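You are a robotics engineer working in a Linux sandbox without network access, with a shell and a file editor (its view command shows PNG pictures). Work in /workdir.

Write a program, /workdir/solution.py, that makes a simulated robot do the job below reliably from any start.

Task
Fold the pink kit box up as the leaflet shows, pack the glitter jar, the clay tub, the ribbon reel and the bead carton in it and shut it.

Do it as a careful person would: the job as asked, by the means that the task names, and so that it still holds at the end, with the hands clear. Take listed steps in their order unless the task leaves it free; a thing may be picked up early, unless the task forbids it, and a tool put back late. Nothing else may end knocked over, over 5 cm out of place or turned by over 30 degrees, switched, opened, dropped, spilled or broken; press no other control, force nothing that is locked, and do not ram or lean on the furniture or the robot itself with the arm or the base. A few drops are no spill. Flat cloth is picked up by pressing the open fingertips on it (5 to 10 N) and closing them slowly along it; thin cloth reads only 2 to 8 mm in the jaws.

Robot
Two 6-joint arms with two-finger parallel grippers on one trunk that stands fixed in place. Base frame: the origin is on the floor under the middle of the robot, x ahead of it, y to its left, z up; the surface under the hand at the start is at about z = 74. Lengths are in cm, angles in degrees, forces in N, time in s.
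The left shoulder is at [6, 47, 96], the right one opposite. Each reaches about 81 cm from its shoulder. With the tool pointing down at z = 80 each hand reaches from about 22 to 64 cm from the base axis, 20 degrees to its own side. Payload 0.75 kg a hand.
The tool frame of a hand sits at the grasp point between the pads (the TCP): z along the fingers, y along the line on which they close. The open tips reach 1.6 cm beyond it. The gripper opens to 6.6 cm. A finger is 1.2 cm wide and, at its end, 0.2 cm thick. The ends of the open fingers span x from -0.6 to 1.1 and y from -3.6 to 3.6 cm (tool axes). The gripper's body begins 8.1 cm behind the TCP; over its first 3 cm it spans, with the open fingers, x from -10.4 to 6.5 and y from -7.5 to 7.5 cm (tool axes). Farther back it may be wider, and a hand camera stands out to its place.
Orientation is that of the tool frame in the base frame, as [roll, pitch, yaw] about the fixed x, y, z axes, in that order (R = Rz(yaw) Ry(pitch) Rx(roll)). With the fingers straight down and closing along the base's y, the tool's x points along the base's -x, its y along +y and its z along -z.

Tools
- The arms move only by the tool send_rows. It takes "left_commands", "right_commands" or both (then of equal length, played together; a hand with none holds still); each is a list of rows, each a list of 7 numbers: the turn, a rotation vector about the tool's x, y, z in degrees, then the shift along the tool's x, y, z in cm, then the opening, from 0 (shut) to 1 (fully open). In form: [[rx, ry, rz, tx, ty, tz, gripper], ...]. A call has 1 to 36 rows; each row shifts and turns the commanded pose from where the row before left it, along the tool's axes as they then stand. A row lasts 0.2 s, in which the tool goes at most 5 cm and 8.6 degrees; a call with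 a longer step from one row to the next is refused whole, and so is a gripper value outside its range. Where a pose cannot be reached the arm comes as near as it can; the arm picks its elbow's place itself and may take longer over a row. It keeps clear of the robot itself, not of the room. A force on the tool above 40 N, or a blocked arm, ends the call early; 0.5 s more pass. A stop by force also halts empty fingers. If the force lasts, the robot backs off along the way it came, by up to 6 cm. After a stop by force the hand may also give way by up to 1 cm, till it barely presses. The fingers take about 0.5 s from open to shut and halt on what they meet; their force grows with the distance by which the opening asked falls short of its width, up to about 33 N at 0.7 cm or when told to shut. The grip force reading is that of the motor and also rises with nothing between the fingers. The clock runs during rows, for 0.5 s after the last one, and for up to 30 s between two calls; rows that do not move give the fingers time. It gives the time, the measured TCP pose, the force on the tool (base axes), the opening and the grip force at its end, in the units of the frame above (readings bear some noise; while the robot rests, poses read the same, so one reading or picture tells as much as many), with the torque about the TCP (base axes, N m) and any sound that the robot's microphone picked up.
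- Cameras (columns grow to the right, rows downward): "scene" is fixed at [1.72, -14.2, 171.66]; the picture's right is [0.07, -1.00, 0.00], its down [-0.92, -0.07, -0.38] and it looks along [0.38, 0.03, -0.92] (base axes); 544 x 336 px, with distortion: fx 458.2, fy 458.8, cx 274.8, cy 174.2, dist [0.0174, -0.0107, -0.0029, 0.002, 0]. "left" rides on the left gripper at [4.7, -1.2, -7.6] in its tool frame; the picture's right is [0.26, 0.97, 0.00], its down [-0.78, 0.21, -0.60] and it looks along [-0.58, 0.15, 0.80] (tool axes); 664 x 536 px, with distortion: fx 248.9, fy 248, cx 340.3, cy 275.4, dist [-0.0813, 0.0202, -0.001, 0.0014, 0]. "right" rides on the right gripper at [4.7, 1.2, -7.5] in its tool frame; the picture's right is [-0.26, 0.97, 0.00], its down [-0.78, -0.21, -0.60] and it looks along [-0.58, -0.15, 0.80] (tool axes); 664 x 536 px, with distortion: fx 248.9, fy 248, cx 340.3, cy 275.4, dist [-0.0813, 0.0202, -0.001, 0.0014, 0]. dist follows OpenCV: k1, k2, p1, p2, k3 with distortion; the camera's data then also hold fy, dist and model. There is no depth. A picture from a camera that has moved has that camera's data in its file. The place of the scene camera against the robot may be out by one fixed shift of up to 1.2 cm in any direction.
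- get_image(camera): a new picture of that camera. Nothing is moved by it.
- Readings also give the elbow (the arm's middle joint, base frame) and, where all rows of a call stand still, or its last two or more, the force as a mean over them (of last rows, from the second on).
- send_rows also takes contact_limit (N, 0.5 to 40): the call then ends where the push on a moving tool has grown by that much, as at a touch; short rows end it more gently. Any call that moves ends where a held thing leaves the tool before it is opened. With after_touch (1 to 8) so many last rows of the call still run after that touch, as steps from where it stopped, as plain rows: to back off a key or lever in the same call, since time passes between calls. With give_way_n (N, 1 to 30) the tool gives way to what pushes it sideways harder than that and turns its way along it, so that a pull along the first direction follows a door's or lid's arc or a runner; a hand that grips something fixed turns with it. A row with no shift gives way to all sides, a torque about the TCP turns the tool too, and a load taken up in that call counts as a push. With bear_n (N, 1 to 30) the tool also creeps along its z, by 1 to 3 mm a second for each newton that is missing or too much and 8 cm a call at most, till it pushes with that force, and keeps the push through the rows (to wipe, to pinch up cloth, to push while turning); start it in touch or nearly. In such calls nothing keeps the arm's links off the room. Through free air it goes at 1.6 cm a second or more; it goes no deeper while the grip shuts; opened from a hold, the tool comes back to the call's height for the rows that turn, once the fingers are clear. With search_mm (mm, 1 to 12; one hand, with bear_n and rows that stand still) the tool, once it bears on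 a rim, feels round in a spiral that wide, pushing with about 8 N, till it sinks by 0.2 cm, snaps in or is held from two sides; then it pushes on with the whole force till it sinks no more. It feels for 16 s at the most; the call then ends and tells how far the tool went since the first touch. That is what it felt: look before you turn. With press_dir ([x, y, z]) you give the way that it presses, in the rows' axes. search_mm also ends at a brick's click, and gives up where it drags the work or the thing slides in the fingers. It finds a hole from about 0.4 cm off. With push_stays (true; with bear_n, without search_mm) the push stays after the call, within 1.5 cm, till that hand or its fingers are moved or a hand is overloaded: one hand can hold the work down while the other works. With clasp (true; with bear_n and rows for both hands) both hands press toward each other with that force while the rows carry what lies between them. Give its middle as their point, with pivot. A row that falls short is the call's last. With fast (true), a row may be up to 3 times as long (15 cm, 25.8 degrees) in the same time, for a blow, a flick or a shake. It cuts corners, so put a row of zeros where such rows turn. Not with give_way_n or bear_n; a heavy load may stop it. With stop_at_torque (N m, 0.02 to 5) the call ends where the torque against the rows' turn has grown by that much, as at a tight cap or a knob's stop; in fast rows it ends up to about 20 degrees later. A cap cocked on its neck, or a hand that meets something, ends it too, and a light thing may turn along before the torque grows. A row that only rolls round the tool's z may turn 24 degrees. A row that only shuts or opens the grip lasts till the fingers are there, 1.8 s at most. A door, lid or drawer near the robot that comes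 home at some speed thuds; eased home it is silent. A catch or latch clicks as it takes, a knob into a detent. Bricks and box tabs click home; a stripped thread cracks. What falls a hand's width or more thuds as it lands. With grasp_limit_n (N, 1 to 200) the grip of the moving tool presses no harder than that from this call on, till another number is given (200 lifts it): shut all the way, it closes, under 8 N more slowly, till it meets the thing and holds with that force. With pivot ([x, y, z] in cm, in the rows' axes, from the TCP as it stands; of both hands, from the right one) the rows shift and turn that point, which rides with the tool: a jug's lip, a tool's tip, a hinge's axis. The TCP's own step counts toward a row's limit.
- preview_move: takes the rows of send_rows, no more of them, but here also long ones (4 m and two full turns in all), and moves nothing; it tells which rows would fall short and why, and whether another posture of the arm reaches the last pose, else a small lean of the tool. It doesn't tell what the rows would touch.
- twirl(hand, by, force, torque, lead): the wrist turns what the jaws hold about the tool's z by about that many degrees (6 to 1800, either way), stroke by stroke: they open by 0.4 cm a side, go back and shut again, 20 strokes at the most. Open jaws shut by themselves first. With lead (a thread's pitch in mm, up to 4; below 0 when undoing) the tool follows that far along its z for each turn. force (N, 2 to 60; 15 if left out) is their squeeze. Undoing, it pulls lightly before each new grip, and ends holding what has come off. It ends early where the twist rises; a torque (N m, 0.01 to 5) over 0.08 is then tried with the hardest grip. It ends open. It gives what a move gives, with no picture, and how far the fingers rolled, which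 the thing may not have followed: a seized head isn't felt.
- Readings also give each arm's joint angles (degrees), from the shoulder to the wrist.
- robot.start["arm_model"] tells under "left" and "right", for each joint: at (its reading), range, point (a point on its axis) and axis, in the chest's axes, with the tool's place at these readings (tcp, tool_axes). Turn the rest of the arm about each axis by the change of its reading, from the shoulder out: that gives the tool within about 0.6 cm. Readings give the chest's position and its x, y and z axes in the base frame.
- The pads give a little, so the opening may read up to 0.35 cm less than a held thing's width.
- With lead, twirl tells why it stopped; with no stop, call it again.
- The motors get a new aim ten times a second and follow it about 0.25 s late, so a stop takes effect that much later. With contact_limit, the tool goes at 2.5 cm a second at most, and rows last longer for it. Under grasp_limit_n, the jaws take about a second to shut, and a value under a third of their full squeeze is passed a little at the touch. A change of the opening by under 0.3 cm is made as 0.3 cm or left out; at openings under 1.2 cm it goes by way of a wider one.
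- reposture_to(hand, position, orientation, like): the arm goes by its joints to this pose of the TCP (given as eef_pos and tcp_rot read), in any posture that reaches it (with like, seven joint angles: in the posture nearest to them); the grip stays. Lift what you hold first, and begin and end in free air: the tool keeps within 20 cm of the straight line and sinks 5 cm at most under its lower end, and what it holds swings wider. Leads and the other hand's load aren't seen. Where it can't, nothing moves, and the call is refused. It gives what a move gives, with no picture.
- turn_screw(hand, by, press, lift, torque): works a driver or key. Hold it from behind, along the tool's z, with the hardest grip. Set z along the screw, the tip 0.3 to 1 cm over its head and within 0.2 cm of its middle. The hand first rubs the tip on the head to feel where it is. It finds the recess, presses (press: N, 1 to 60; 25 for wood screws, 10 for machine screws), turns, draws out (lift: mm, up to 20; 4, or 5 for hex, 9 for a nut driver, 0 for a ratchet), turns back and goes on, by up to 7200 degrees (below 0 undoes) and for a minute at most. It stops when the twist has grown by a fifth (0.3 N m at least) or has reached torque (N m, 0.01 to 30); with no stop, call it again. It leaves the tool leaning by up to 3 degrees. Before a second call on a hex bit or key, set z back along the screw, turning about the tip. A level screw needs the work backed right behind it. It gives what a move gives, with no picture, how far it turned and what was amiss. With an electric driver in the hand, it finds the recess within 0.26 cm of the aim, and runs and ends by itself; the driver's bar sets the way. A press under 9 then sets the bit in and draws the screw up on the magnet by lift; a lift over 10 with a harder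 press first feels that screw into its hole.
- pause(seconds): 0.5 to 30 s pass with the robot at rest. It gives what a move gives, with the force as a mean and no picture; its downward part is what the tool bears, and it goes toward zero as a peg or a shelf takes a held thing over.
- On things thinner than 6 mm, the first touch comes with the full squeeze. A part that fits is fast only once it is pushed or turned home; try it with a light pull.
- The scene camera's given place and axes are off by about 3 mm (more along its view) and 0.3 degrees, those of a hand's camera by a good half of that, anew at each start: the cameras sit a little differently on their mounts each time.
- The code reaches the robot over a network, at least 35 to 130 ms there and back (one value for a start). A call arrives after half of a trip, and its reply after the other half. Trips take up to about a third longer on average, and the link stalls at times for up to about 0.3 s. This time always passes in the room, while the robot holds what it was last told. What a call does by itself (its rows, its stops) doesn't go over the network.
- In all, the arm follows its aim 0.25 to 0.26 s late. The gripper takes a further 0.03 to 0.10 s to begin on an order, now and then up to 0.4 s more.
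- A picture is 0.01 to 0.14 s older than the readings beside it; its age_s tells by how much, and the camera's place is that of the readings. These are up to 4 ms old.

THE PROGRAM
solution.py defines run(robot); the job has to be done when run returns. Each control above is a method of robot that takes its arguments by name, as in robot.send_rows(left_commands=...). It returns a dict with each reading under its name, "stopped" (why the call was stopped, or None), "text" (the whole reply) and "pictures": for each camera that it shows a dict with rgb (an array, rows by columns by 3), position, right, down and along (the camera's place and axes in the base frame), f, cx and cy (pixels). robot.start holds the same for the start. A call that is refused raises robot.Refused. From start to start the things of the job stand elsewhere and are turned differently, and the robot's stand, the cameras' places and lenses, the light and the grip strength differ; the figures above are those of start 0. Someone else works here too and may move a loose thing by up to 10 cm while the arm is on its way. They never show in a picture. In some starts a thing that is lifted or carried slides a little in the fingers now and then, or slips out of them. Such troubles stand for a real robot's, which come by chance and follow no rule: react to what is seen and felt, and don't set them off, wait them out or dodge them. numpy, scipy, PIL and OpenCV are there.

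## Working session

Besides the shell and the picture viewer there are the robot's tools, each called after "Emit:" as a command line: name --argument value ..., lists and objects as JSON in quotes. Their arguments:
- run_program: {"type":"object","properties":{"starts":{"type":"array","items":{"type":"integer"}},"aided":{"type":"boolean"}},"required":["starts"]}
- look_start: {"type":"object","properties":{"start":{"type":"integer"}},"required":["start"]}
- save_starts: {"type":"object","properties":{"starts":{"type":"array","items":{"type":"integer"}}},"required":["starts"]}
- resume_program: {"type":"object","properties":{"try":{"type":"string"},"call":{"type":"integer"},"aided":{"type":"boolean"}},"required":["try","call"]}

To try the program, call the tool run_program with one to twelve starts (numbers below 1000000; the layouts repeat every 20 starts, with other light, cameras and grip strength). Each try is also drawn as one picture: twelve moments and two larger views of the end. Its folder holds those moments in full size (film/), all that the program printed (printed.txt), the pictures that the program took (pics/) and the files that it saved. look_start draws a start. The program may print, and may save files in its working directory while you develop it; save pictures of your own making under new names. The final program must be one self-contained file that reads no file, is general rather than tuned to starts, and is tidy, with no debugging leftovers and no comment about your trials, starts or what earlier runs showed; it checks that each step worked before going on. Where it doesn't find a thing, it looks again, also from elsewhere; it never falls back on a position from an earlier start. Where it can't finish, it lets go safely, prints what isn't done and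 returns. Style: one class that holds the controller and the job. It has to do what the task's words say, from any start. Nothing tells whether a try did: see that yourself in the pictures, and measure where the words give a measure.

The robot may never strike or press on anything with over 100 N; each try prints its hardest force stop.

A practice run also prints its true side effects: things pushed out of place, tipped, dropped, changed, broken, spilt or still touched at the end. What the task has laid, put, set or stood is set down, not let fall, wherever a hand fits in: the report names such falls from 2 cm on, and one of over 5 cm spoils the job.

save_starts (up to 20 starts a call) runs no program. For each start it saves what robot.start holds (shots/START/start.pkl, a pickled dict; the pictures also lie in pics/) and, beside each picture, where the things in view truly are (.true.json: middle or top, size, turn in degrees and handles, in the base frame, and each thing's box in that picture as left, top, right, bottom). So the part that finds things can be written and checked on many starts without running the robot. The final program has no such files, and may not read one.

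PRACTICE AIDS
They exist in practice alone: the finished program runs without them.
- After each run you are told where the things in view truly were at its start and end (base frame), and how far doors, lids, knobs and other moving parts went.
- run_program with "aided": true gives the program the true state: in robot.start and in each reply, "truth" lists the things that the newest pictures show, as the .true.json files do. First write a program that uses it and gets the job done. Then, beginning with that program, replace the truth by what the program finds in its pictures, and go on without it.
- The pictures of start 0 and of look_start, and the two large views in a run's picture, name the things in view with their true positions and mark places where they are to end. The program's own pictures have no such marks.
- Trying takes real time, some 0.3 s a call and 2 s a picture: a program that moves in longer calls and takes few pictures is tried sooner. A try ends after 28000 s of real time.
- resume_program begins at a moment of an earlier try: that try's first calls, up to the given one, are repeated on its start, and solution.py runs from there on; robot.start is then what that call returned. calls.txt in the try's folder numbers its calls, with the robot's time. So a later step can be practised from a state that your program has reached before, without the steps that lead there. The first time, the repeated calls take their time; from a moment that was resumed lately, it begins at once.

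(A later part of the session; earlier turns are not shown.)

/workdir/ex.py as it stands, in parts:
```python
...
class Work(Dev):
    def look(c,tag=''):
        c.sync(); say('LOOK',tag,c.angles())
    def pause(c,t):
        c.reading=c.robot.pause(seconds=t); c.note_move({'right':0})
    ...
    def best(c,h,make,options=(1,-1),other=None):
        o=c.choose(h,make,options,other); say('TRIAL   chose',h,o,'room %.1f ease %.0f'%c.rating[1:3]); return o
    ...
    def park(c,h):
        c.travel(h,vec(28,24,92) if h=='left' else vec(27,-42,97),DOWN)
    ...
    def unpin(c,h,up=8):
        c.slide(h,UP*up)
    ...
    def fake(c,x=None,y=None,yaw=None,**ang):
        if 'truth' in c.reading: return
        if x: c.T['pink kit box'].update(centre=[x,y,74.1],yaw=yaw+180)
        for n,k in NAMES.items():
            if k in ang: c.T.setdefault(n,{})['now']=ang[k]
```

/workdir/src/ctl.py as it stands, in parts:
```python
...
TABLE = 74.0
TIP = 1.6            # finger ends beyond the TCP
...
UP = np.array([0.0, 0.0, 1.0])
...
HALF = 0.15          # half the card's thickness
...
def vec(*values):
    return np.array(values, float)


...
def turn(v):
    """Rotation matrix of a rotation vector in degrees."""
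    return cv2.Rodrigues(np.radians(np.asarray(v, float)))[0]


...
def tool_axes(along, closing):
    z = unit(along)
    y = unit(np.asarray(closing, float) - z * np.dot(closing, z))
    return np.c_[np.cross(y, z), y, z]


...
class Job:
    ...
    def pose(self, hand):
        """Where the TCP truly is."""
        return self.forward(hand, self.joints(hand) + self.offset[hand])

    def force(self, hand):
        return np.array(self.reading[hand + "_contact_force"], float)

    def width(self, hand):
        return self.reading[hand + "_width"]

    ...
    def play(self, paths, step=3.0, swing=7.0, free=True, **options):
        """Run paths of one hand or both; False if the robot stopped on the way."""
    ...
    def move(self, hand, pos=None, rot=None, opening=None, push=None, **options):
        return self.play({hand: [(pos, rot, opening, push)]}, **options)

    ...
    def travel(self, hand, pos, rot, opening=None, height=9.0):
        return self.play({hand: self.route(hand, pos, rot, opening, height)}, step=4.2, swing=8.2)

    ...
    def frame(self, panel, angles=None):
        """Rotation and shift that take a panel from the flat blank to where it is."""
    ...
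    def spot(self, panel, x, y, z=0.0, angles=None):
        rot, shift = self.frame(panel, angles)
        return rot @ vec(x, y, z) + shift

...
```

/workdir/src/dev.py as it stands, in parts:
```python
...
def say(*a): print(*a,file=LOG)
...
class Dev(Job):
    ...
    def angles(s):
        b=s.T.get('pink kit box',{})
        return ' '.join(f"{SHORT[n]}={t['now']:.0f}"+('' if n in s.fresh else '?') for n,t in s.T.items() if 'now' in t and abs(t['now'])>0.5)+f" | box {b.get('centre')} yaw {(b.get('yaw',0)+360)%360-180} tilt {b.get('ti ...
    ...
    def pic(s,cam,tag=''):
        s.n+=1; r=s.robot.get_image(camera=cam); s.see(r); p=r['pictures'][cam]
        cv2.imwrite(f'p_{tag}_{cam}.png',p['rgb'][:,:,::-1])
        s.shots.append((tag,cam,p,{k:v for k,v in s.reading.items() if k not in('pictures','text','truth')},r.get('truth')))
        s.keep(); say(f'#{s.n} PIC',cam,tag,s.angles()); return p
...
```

```bash
cd /workdir && cat >> ex.py <<'E'
    def rep(c,t,h='right'): say('TRIAL',t,c.angles(),c.pose(h)[0]-c.aim[h][0],c.force(h),c.width(h),*[l for l in c.reading['text'].split('\n') if 'heard' in l])
    def front_grip(c,flip,tilt,z=1.7):
        X,Y,Z=c.axes.T; R=turn(-Y*tilt)@tool_axes(-Z,Y*flip); return c.spot('base',0,7.32,z)-R[:,2]*TIP,R
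    def hold_front(c):
        h='left'; c.look()
        mk=lambda o:[(c.front_grip(*o)[0]+UP*k,c.front_grip(*o)[1],3.5) for k in (5,0)]
        path=mk(c.best(h,mk,[(f,t) for t in (0,10,20) for f in (1,-1)]))
        c.travel(h,*path[0]); c.move(h,*path[1],step=1.5); c.move(h,opening=0,grasp_limit_n=25); c.move(h); c.look('held %s'%c.width(h))
        p,R=c.pose(h); c.held=c.axes.T@(p-c.origin),c.axes.T@R; c.aim[h]=p,R
    def box_at(c,x,y,yaw,tilt=0):
        B=turn([0,0,yaw]); edge=vec(x,y,TABLE)+B[:,1]*7.8; c.axes=B@turn([-tilt,0,0]); c.origin=edge+c.axes@vec(0,-7.8,HALF)
        return c.origin+c.axes@c.held[0],c.axes@c.held[1],0.
    def lid_pose(c,panel,x,y,n,flip,w,ang,tilt=0):
        rot,_=c.frame(panel,ang); z=turn(rot[:,2]*tilt)@rot[:,1]
        return c.spot(panel,x,y,n,ang)-z*TIP,tool_axes(z,rot[:,2]*flip),w
    def raise_lid(c,x,y,yaw):
        h='right'; c.move('left',*c.box_at(x,y,yaw),step=1.5,swing=4); c.rep('moved','left')
        c.move('left',*c.box_at(x,y,yaw,18),step=1,swing=3); c.rep('tilted','left')
        at=lambda f,b,w,yy=-27.3:c.lid_pose('flap',0,yy,0,f,w,{'back':b})
        def mk(f):
            c.box_at(x,y,yaw,18); a=[at(f,-2,5.,-32),at(f,-2,5.)]; c.box_at(x,y,yaw)
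            return a+[at(f,b,0.) for b in range(30,91,10)]
        f=c.best(h,mk); path=mk(f)
        c.travel(h,*path[0],height=12); c.move(h,*path[1],step=1.5); c.move(h,opening=0,grasp_limit_n=15); c.move(h); c.rep('clamped')
        L=[];Rr=[]
        for k in range(1,7): L.append(c.box_at(x,y,yaw,18-3*k)); Rr.append(at(f,5*k,0.))
        c.play({'left':L,h:Rr},free=False,swing=8); c.rep('lowered')
        c.play({h:path[3:]},free=False,swing=6); c.rep('up'); c.pause(8); c.pic('scene','up')
        c.play({h:[at(f,b,0.) for b in (80,70,60,52)]},free=False); c.move(h,opening=4); c.move(h,*at(f,52,4.,-32)); c.fake(back=52); c.look('raised')
    def fold_wing(c,s,top=110,hold=5):
        h='right'; c.look(); sg=1 if s=='+' else -1; P='wing'+s; b0=c.angle['back']; a0=c.angle[P]
        at=lambda f,a,w,y=-22.8:c.lid_pose(P,sg*10.7,y,0,f,w,{P:a,'back':b0+(62-b0)*min(1,max(0,a-a0)/60)},sg*25*min(1,a/100)**2)
        mk=lambda f:[at(f,a0,5.,-27),at(f,a0,5.)]+[at(f,a,0.) for a in np.linspace(a0,top,9)]
        f=c.best(h,mk); path=mk(f)
        c.travel(h,*path[0],height=21); c.move(h,*path[1],step=1.5); c.move(h,opening=0,grasp_limit_n=12); c.move(h); c.rep('clamped')
        c.play({h:path[3:7]},free=False); c.rep('roll'); c.play({h:path[7:]},free=False); c.rep('roll'); c.pause(hold); c.pic('left','wing'+s)
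        c.play({h:[at(f,a,0.) for a in (95,80,65)]},free=False); c.move(h,opening=1.6); c.move(h,*at(f,65,1.6,-31)); c.fake(**{P:60}); c.look('wing')
    def hem_wing(c,s,w=1.4,hold=8):
        h='right'; c.look(); sg=1 if s=='+' else -1
        at=lambda f,x,y,lo,hi:c.lid_pose('lid',sg*x,y,(lo+hi)/2,f,hi-lo,{})
        mk=lambda f:[at(f,13.3,-28,-1.2,2.3),at(f,13.3,-21.8,-1.2,2.3),at(f,8.5,-21.8,-1.2,2.3),at(f,5.7,-21.8,-1.2,2.3),at(f,5.7,-21.8,-.15,w-.15)]
        f=c.best(h,mk); path=mk(f)
        c.travel(h,*path[0],height=21); c.move(h,*path[1],step=2)
        for p in path[2:]: c.move(h,*p,step=1,free=False); c.rep('hem')
        c.pause(hold); c.pic('left','hem'+s); c.rep('held')
        c.play({h:[at(f,5.7,-21.8,-1,3),at(f,9,-21.8,-1,5.3),at(f,11,-21.8,-1,5.5),at(f,11,-30,-1,5.5)]},free=False); c.fake(**{'wing'+s:95}); c.look('hemmed')
    def fold_flap(c,top=110,hold=8,low=22):
        h='right'; c.look(); b0=c.angle['back']
        at=lambda f,a,b,w,y=-28:c.lid_pose('flap',0,y,0,f,w,{'flap':a,'back':b})
        mk=lambda f:[at(f,0,b0,5.,-32.5),at(f,0,b0,5.)]+[at(f,top*k,b0+(low-b0)*min(1,k*1.3),0.) for k in np.linspace(0,1,9)]
        f=c.best(h,mk); path=mk(f)
        c.travel(h,*path[0],height=21); c.move(h,*path[1],step=1.5); c.move(h,opening=0,grasp_limit_n=30); c.move(h); c.rep('clamped')
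        c.play({h:path[3:7]},free=False); c.rep('swing'); c.play({h:path[7:]},free=False); c.rep('swing'); c.pause(hold); c.pic('scene','flap')
        c.play({h:[at(f,a,b,0.) for a,b in ((95,low+8),(80,low+16),(62,48))]},free=False); c.move(h,opening=2.5); c.move(h,*at(f,62,48,2.5,-32.5)); c.fake(flap=60); c.look('flap')
    def hem_flap(c,w=1.1,hold=10):
        h='right'; c.look()
        at=lambda f,y,lo,hi:c.lid_pose('lid',0,y,(lo+hi)/2,f,hi-lo,{})
        mk=lambda f:[at(f,-31,-1.2,2.2),at(f,-26.5,-1.2,2.2),at(f,-23.3,-1.2,2.2),at(f,-23.3,-.15,w-.15)]
        f=c.best(h,mk); path=mk(f)
        c.travel(h,*path[0],height=23)
        for p in path[1:]: c.move(h,*p,step=1,free=False); c.rep('hem')
        c.pause(hold); c.rep('held')
        c.play({h:[at(f,-23.3,-1,2.5),at(f,-26,-1,4.5),at(f,-31,-1,4.5)]},free=False); c.look('hemmed')
E
cat > e.py <<'E'
FROM=('031',221)
def exp(c):
    c.unpin('right',6); c.park('right'); c.pic('scene','a'); c.hold_front(); c.raise_lid(33,-6,0)
    for s in '+-': c.fold_wing(s); c.hem_wing(s)
    c.fold_flap(); c.hem_flap(); c.pic('scene','end'); c.pic('left','end')
E
sed -i "s/c.move('left',\*c.box_at(x,y,yaw),step=1.5,swing=4); c.rep/c.move('left',*c.box_at(x,y,yaw),step=1.5,swing=4); c.fake(x=x,y=y,yaw=yaw); c.rep/" ex.py
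./mk && python3 dry2.py 2>&1 | tail -12
```

```text
TRIAL   chose left (1, 0) room 3.9 ease 8
TRIAL   chose right 1 room 5.0 ease 30
TRIAL   chose right 1 room 2.6 ease 30
TRIAL   chose right -1 room 4.3 ease 7
TRIAL   chose right 1 room 1.0 ease 23
TRIAL   chose right 1 room -0.5 ease 22
TRIAL   chose right 1 room 5.0 ease 30
TRIAL   chose right 1 room 5.0 ease 30
dry ok
```

```bash
cd /workdir; ls; wc -l src/*.py ex.py e.py; cat mk; cat e.py
```

```text
__pycache__
dry.py
dry2.py
e.py
e1.py
e2.py
ex.py
ex_old.py
geo.py
kin.py
lf
lg
lib0.py
mk
mont.py
off.py
pics
runs
sh
shots
solution.py
src
start0
t1.py
t2.py
t3.py
t4.py
t5.py
tr.py
v
  353 src/ctl.py
   57 src/dev.py
  238 ex.py
    5 e.py
  653 total
#!/bin/bash
cd /workdir; cat src/ctl.py src/dev.py ex.py ${1:-e.py} > solution.py; python3 -m py_compile solution.py
FROM=('031',221)
def exp(c):
    c.unpin('right',6); c.park('right'); c.pic('scene','a'); c.hold_front(); c.raise_lid(33,-6,0)
    for s in '+-': c.fold_wing(s); c.hem_wing(s)
    c.fold_flap(); c.hem_flap(); c.pic('scene','end'); c.pic('left','end')
```

```bash
cd /workdir; cat src/ctl.py
```

```text
import cv2
import numpy as np

HANDS = ("left", "right")
JOINTS = [0, 1, 3, 4, 5, 6]
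TABLE = 74.0
TIP = 1.6            # finger ends beyond the TCP
SPAN = 6.6           # full opening
STIFFNESS = np.array([0.9, 5.2, 4.4, 0.25, 0.85, 0.2])   # N m per degree
UP = np.array([0.0, 0.0, 1.0])


# The blank, flat, about the middle of its base: x across it, y toward the front wall, z = 0 inside the card.
HALF = 0.15          # half the card's thickness
CREASES = {          # panel: parent, a point of its crease, the way it points when flat, its length
    "side+": ("base", (8.65, 0), (1, 0), 4.51), "side-": ("base", (-8.65, 0), (-1, 0), 4.51),
    "front ear+": ("side+", (10.96, 7.35), (0, 1), 5.96), "front ear-": ("side-", (-10.96, 7.35), (0, 1), 5.96),
    "back ear+": ("side+", (10.96, -7.35), (0, -1), 5.18), "back ear-": ("side-", (-10.96, -7.35), (0, -1), 5.18),
    "front": ("base", (0, 7.65), (0, 1), 4.51), "top": ("front", (0, 12.16), (0, 1), 0.69),
    "inner": ("top", (0, 12.85), (0, 1), 4.4), "back": ("base", (0, -7.65), (0, -1), 4.49),
    "lid": ("back", (0, -12.14), (0, -1), 14.26), "flap": ("lid", (0, -26.4), (0, -1), 3.72),
    "wing+": ("lid", (8.2, -20.5), (1, 0), 3.7), "wing-": ("lid", (-8.2, -20.5), (-1, 0), 3.7)}


# The gripper as blocks (middle, half size) in tool axes, about the middle between the finger ends.
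BODY = np.array([[(0, 0, -10.4), (3.3, 7.5, 0.7)], [(5.5, 0, -9.4), (1.0, 3.3, 1.1)],
                 [(-7.5, 0, -13.2), (4.0, 3.0, 1.8)], [(0, 0, -16.5), (3.5, 3.8, 5.5)]])
FINGER = np.array([[(0, 0.45, -1), (1.0, 0.35, 1)], [(0, 0.95, -3), (1.8, 0.7, 1)],
                   [(0, 1.5, -5), (2.5, 1.1, 1)], [(0, 1.6, -7.9), (2.7, 1.1, 1.9)]])
GRID = np.array([(x, y, z) for x in (-1, 0, 1) for y in (-1, -0.5, 0, 0.5, 1) for z in (-1, 1)])
STAND = (18.0, 83.4)  # front and top of the plate that the arms stand on


def vec(*values):
    return np.array(values, float)


def unit(v):
    v = np.asarray(v, float)
    return v / np.linalg.norm(v)


def turn(v):
    """Rotation matrix of a rotation vector in degrees."""
    return cv2.Rodrigues(np.radians(np.asarray(v, float)))[0]


def turn_of(matrix):
    """Rotation vector, in degrees, of a rotation matrix."""
    skew = vec(matrix[2, 1] - matrix[1, 2], matrix[0, 2] - matrix[2, 0], matrix[1, 0] - matrix[0, 1]) / 2
    sine, cosine = np.linalg.norm(skew), (np.trace(matrix) - 1) / 2
    if sine < 1e-4:
        return np.degrees(skew if cosine > 0 else cv2.Rodrigues(matrix)[0].ravel())
    return np.degrees(np.arctan2(sine, cosine)) * skew / sine


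def from_rpy(angles):
    return turn([0, 0, angles[2]]) @ turn([0, angles[1], 0]) @ turn([angles[0], 0, 0])


def nearest_rotation(matrix):
    u, _, v = np.linalg.svd(matrix)
    return u @ v


def tool_axes(along, closing):
    z = unit(along)
    y = unit(np.asarray(closing, float) - z * np.dot(closing, z))
    return np.c_[np.cross(y, z), y, z]


DOWN = tool_axes([0, 0, -1], [0, 1, 0])


def blocks(opening):
    finger = FINGER + [[(0, opening / 2, 0), (0, 0, 0)]]
    return np.r_[BODY, finger, finger * [[(1, -1, 1), (1, 1, 1)]]]


def hull(pos, rot, opening):
    """Points on the surface of a gripper."""
    parts = blocks(opening)
    return (parts[:, :1] + parts[:, 1:] * GRID + (0, 0, TIP)).reshape(-1, 3) @ rot.T + pos


def gap(points, pos, rot, opening):
    """Distance from a gripper to the nearest of some points."""
    parts = blocks(opening)
    out = abs(((points - pos) @ rot - (0, 0, TIP))[:, None] - parts[:, 0]) - parts[:, 1]
    return (np.linalg.norm(np.maximum(out, 0), axis=2) + np.minimum(out.max(2), 0)).min()


class Unfinished(Exception):
    """A step of the job could not be done."""


class Job:
    def __init__(self, robot):
        self.robot = robot
        self.reading = robot.start
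        self.model, self.command, self.aim, self.grip = {}, {}, {}, {}
        self.offset, self.lag, self.lean, self.push = {}, {}, {}, {}
        chest = np.array(robot.start["chest position"], float)
        for hand in HANDS:
            m = robot.start["arm_model"][hand]
            self.model[hand] = dict(
                at=np.array(m["at"])[JOINTS], range=np.array(m["range"])[JOINTS],
                point=np.array(m["point"])[JOINTS] + chest, axis=[unit(m["axis"][j]) for j in JOINTS],
                tcp=np.array(m["tcp"]) + chest, axes=nearest_rotation(np.array(m["tool_axes"]).T))
            self.offset[hand] = np.zeros(6)
            self.lag[hand] = np.array([[-0.1, -1.0, -0.45, -0.25, -0.3, -0.2], [0.1, 0.4, 0.5, 0.25, 0.3, 0.2]])
            self.lean[hand] = np.zeros(6)
            self.push[hand] = np.zeros(3)
            self.grip[hand] = min(SPAN, self.reading[hand + "_width"])
            self.command[hand] = self.read_pose(hand)
            self.aim[hand] = self.pose(hand)
        self.origin, self.axes = np.zeros(3), np.eye(3)
        self.angle = dict.fromkeys(CREASES, 0.0)
        self.obstacles = np.zeros((1, 3))
        self.leaflet = vec(54, -14, TABLE), unit([-1, 0, 0.2])

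    # ---------------------------------------------------------------- kinematics

    def forward(self, hand, q, jacobian=False):
        m = self.model[hand]
        rot, shift, axes, points = np.eye(3), np.zeros(3), [], []
        for axis, point, angle in zip(m["axis"], m["point"], q - m["at"]):
            axes.append(rot @ axis)
            points.append(rot @ point + shift)
            step = turn(axis * angle)
            shift = shift + rot @ (point - step @ point)
            rot = rot @ step
        pos = rot @ m["tcp"] + shift
        if not jacobian:
            return pos, rot @ m["axes"]
        axes = np.array(axes)
        return pos, rot @ m["axes"], np.r_[np.radians(np.cross(axes, pos - np.array(points)).T), axes.T]

    def inverse(self, hand, pos, rot, q):
        """Joint angles near q for a TCP pose, and how far they miss it."""
        for _ in range(40):
            p, r, jac = self.forward(hand, q, True)
            miss = np.r_[pos - p, turn_of(rot @ r.T)]
            if abs(miss).max() < 1e-3:
                break
            step = np.linalg.solve(jac.T @ jac + 1e-5 * np.eye(6), jac.T @ miss)
            q = q + step * min(1.0, 15 / abs(step).max())
        return q, abs(miss).max()

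    def posture(self, hand, pos, rot):
        """The arm's usual joint angles for a TCP pose; None where it cannot be reached."""
        model = self.model[hand]
        reach = pos - 19.5 * rot[:, 2] - model["point"][1]
        here = self.joints(hand)
        away = self.forward(hand, here)
        away = away[0] - 19.5 * away[1][:, 2] - model["point"][1]
        q = vec(here[0] + np.degrees(np.arctan2(reach[1], reach[0]) - np.arctan2(away[1], away[0])), 25, 75, 0, 70, 0)
        q[5] = turn_of(self.forward(hand, q)[1].T @ rot)[2]
        q, miss = self.inverse(hand, pos, rot, q)
        q = (q + 180) % 360 - 180
        return q if miss < 0.05 and self.margin(hand, q) > 1 else None

    def margin(self, hand, q):
        """How far the nearest joint is from its end."""
        limits, motor = self.model[hand]["range"], q - self.offset[hand]
        return min((motor - limits[:, 0]).min(), (limits[:, 1] - motor).min())

    def ease(self, hand, stops):
        """The least margin of the joints along a path; below zero where it cannot be followed."""
        q = self.posture(hand, *stops[0][:2])
        if q is None:
            return -1.0
        least = 30.0
        for pos, rot, *_ in stops:
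            q, miss = self.inverse(hand, pos, rot, q)
            least = min(least, self.margin(hand, q) - 1 if miss < 0.05 else -1.0)
        return least

    def room(self, hand, stops, others=None):
        """The least distance of the gripper from the stand, the leaflet, the table, the goods and the other gripper."""
        partner = HANDS[hand == "left"]
        others = [other[:3] for other in others or [(*self.aim[partner], self.grip[partner])]]
        clouds = np.vstack([hull(*other) for other in others])
        least, opening = 5.0, self.grip[hand]
        for pos, rot, *rest in stops:
            opening = rest[0] if rest and rest[0] is not None else opening
            points = hull(pos, rot, opening)
            least = min(least, np.maximum(points[:, 0] - STAND[0], points[:, 2] - STAND[1]).min() - 1.2,
                        points[:len(BODY) * len(GRID), 2].min() - TABLE,
                        ((points - self.leaflet[0]) @ self.leaflet[1]).min(),
                        gap(self.obstacles, pos, rot, opening) - 0.5, gap(clouds, pos, rot, opening) - 0.5,
                        *(gap(points, *other) - 0.5 for other in others))
        return least

    def choose(self, hand, make, options, others=None):
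        """Of some ways to do a move, the one with the most room and the least turning."""
        rated = []
        for rank, option in enumerate(options):
            stops = make(option)
            ease = self.ease(hand, stops)
            if ease > 0:
                turning = abs(self.posture(hand, *stops[0][:2]) - self.joints(hand)).max()
                room = self.room(hand, stops, others)
                rated.append((min(room, 2.0) * 3 + min(ease, 6) / 2 - turning / 200 - rank / len(options) / 2, room, ease, option))
        if not rated:
            raise Unfinished(f"the {hand} hand finds no way to its work")
        self.rating = max(rated, key=lambda r: r[0])
        return self.rating[3]

    def read_pose(self, hand):
        return np.array(self.reading[hand + "_eef_pos"], float), from_rpy(self.reading[hand + "_tcp_rot"])

    def joints(self, hand):
        """Motor angles, refined by the finer reading of the pose."""
        return self.inverse(hand, *self.read_pose(hand), np.array(self.reading[hand + "_joint angles"], float)[JOINTS])[0]

    def pose(self, hand):
        """Where the TCP truly is."""
        return self.forward(hand, self.joints(hand) + self.offset[hand])

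    def force(self, hand):
        return np.array(self.reading[hand + "_contact_force"], float)

    def width(self, hand):
        return self.reading[hand + "_width"]

    # ---------------------------------------------------------------- motion

    def interpolate(self, hand, stops, step, swing):
        """Poses, row by row, through stops given as (position, axes, opening, push)."""
        (p0, r0), g0, f0 = self.aim[hand], self.grip[hand], self.push[hand]
        track = []
        for stop in stops:
            p1, r1, g1, f1 = (list(stop) + [None] * 3)[:4]
            p1 = p0 if p1 is None else np.asarray(p1, float)
            r1 = r0 if r1 is None else r1
            g1 = g0 if g1 is None else g1
            f1 = np.zeros(3) if f1 is None else np.asarray(f1, float)
            spin = turn_of(r0.T @ r1)
            count = int(max(1, np.ceil(np.linalg.norm(p1 - p0) / step - 1e-6), np.ceil(np.linalg.norm(spin) / swing - 1e-6)))
            for s in np.arange(1, count + 1) / count:
                track.append((p0 + s * (p1 - p0), r0 @ turn(s * spin), g0 + s * (g1 - g0), f0 + s * (f1 - f0)))
            p0, r0, g0, f0 = p1, r1, g1, f1
        return track

    def rows_for(self, hand, track):
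        """Rows that make the true tool follow a track despite joint offsets and friction."""
        last = self.joints(hand) + self.offset[hand]
        lean, lag, (p0, r0) = self.lean[hand], self.lag[hand], self.command[hand]
        limits, rows, states = self.model[hand]["range"], [], []
        for pos, rot, opening, push in track:
            q, miss = self.inverse(hand, pos, rot, last)
            motor = q - self.offset[hand]
            if miss > 0.05 or (motor < limits[:, 0] + 1).any() or (motor > limits[:, 1] - 1).any():
                raise Unfinished(f"the {hand} hand cannot reach {np.round(pos, 1)} {np.round(motor)}")
            lean = np.clip(lean + (q - last) / 0.12, -1, 1)
            last = q
            motor = motor + lag.mean(0) + lean * (lag[1] - lag[0]) / 2
            if push.any():
                jac = self.forward(hand, q, True)[2]
                lever = np.degrees(jac[:3]) + np.cross(jac[3:].T, TIP * rot[:, 2]).T
                motor = motor + lever.T @ push / 100 / STIFFNESS
            p1, r1 = self.forward(hand, motor)
            spin = turn_of(r0.T @ r1)
            count = int(max(1, np.ceil(np.linalg.norm(p1 - p0) / 4.9), np.ceil(np.linalg.norm(spin) / 8.5)))
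            for k in range(count):
                shift = (r0 @ turn(spin * k / count)).T @ (p1 - p0) / count
                rows.append([float(x) for x in (*spin / count, *shift, np.clip(opening / SPAN, 0, 1))])
                states.append(((p0 + (p1 - p0) * (k + 1) / count, r0 @ turn(spin * (k + 1) / count)),
                               (pos, rot), opening, push, lean, motor))
            p0, r0 = p1, r1
        return rows, states

    def play(self, paths, step=3.0, swing=7.0, free=True, **options):
        """Run paths of one hand or both; False if the robot stopped on the way."""
        plans = {h: self.rows_for(h, self.interpolate(h, stops, step, swing)) for h, stops in paths.items()}
        length = max(len(rows) for rows, _ in plans.values())
        before = {h: self.joints(h) for h in plans}
        for rows, states in plans.values():
            while len(rows) < length:
                rows.append([0.0] * 6 + rows[-1][6:])
                states.append(states[-1])
        for first in range(0, length, 36):
            self.reading = self.robot.send_rows(
                **{h + "_commands": rows[first:first + 36] for h, (rows, _) in plans.items()}, **options)
            short = "out of reach" in self.reading["text"] or "fell short" in self.reading["text"]
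            for h, (_, states) in plans.items():
                self.command[h], self.aim[h], self.grip[h], self.push[h], self.lean[h], _ = states[min(first + 36, length) - 1]
            self.note_move(plans)
            if self.reading["stopped"] or short:
                for h in plans:
                    self.command[h], self.aim[h], self.push[h] = self.read_pose(h), self.pose(h), np.zeros(3)
                return False
        if free:
            for h, (_, states) in plans.items():
                now = self.joints(h)
                for j in np.flatnonzero((abs(self.lean[h]) == 1) & (abs(now - before[h]) > 0.1)):
                    side = int(self.lean[h][j] > 0)
                    change = states[-1][5][j] - now[j] - self.lag[h][side, j]
                    self.lag[h][side, j] += 0.8 * change
                    self.lag[h][1 - side, j] += 0.4 * change
        return True

    def move(self, hand, pos=None, rot=None, opening=None, push=None, **options):
        return self.play({hand: [(pos, rot, opening, push)]}, **options)

    def route(self, hand, pos, rot, opening=None, height=9.0):
        """Stops that lead up to a height over the table, across, and down to a pose."""
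        target = self.posture(hand, pos, rot)
        if target is None:
            raise Unfinished(f"the {hand} hand cannot reach {np.round(pos, 1)}")
        (p0, r0), q0 = self.aim[hand], self.joints(hand) + self.offset[hand]
        start, end = (vec(*p[:2], max(p[2], TABLE + TIP + height)) for p in (p0, pos))
        stops = [(start, r0)] if start[2] > p0[2] else []
        count = int(max(np.linalg.norm(end - start) / 4.0, abs(target - q0).max() / 7.5)) + 1
        for s in np.arange(1, count + 1) / count:
            stops.append((start + s * (end - start), self.forward(hand, q0 + s * (target - q0))[1], opening))
        return stops + ([(pos, rot, opening)] if end[2] > pos[2] else [])

    def travel(self, hand, pos, rot, opening=None, height=9.0):
        return self.play({hand: self.route(hand, pos, rot, opening, height)}, step=4.2, swing=8.2)

    def settle(self, hand, within=0.1):
        """Repeat the last aim till the tool is there."""
        for _ in range(3):
            if np.linalg.norm(self.pose(hand)[0] - self.aim[hand][0]) < within:
                return
            self.move(hand)

    # ---------------------------------------------------------------- the box as a chain of panels

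    def frame(self, panel, angles=None):
        """Rotation and shift that take a panel from the flat blank to where it is."""
        if panel == "base":
            return self.axes, self.origin
        parent, point, out, _ = CREASES[panel]
        rot, shift = self.frame(parent, angles)
        point, step = vec(*point, 0), turn(np.cross(vec(*out, 0), UP) * {**self.angle, **(angles or {})}[panel])
        return rot @ step, shift + rot @ (point - step @ point)

    def spot(self, panel, x, y, z=0.0, angles=None):
        rot, shift = self.frame(panel, angles)
        return rot @ vec(x, y, z) + shift

    def crease(self, panel, along=0.0):
        """A point of a panel's crease, the way the flat panel points, and the way it folds."""
        parent, point, out, _ = CREASES[panel]
        rot, shift = self.frame(parent)
        point = vec(*point, 0) + along * vec(abs(out[1]), abs(out[0]), 0)
        return rot @ point + shift, rot @ vec(*out, 0), rot[:, 2]

    def note_move(self, plans):
        pass
```

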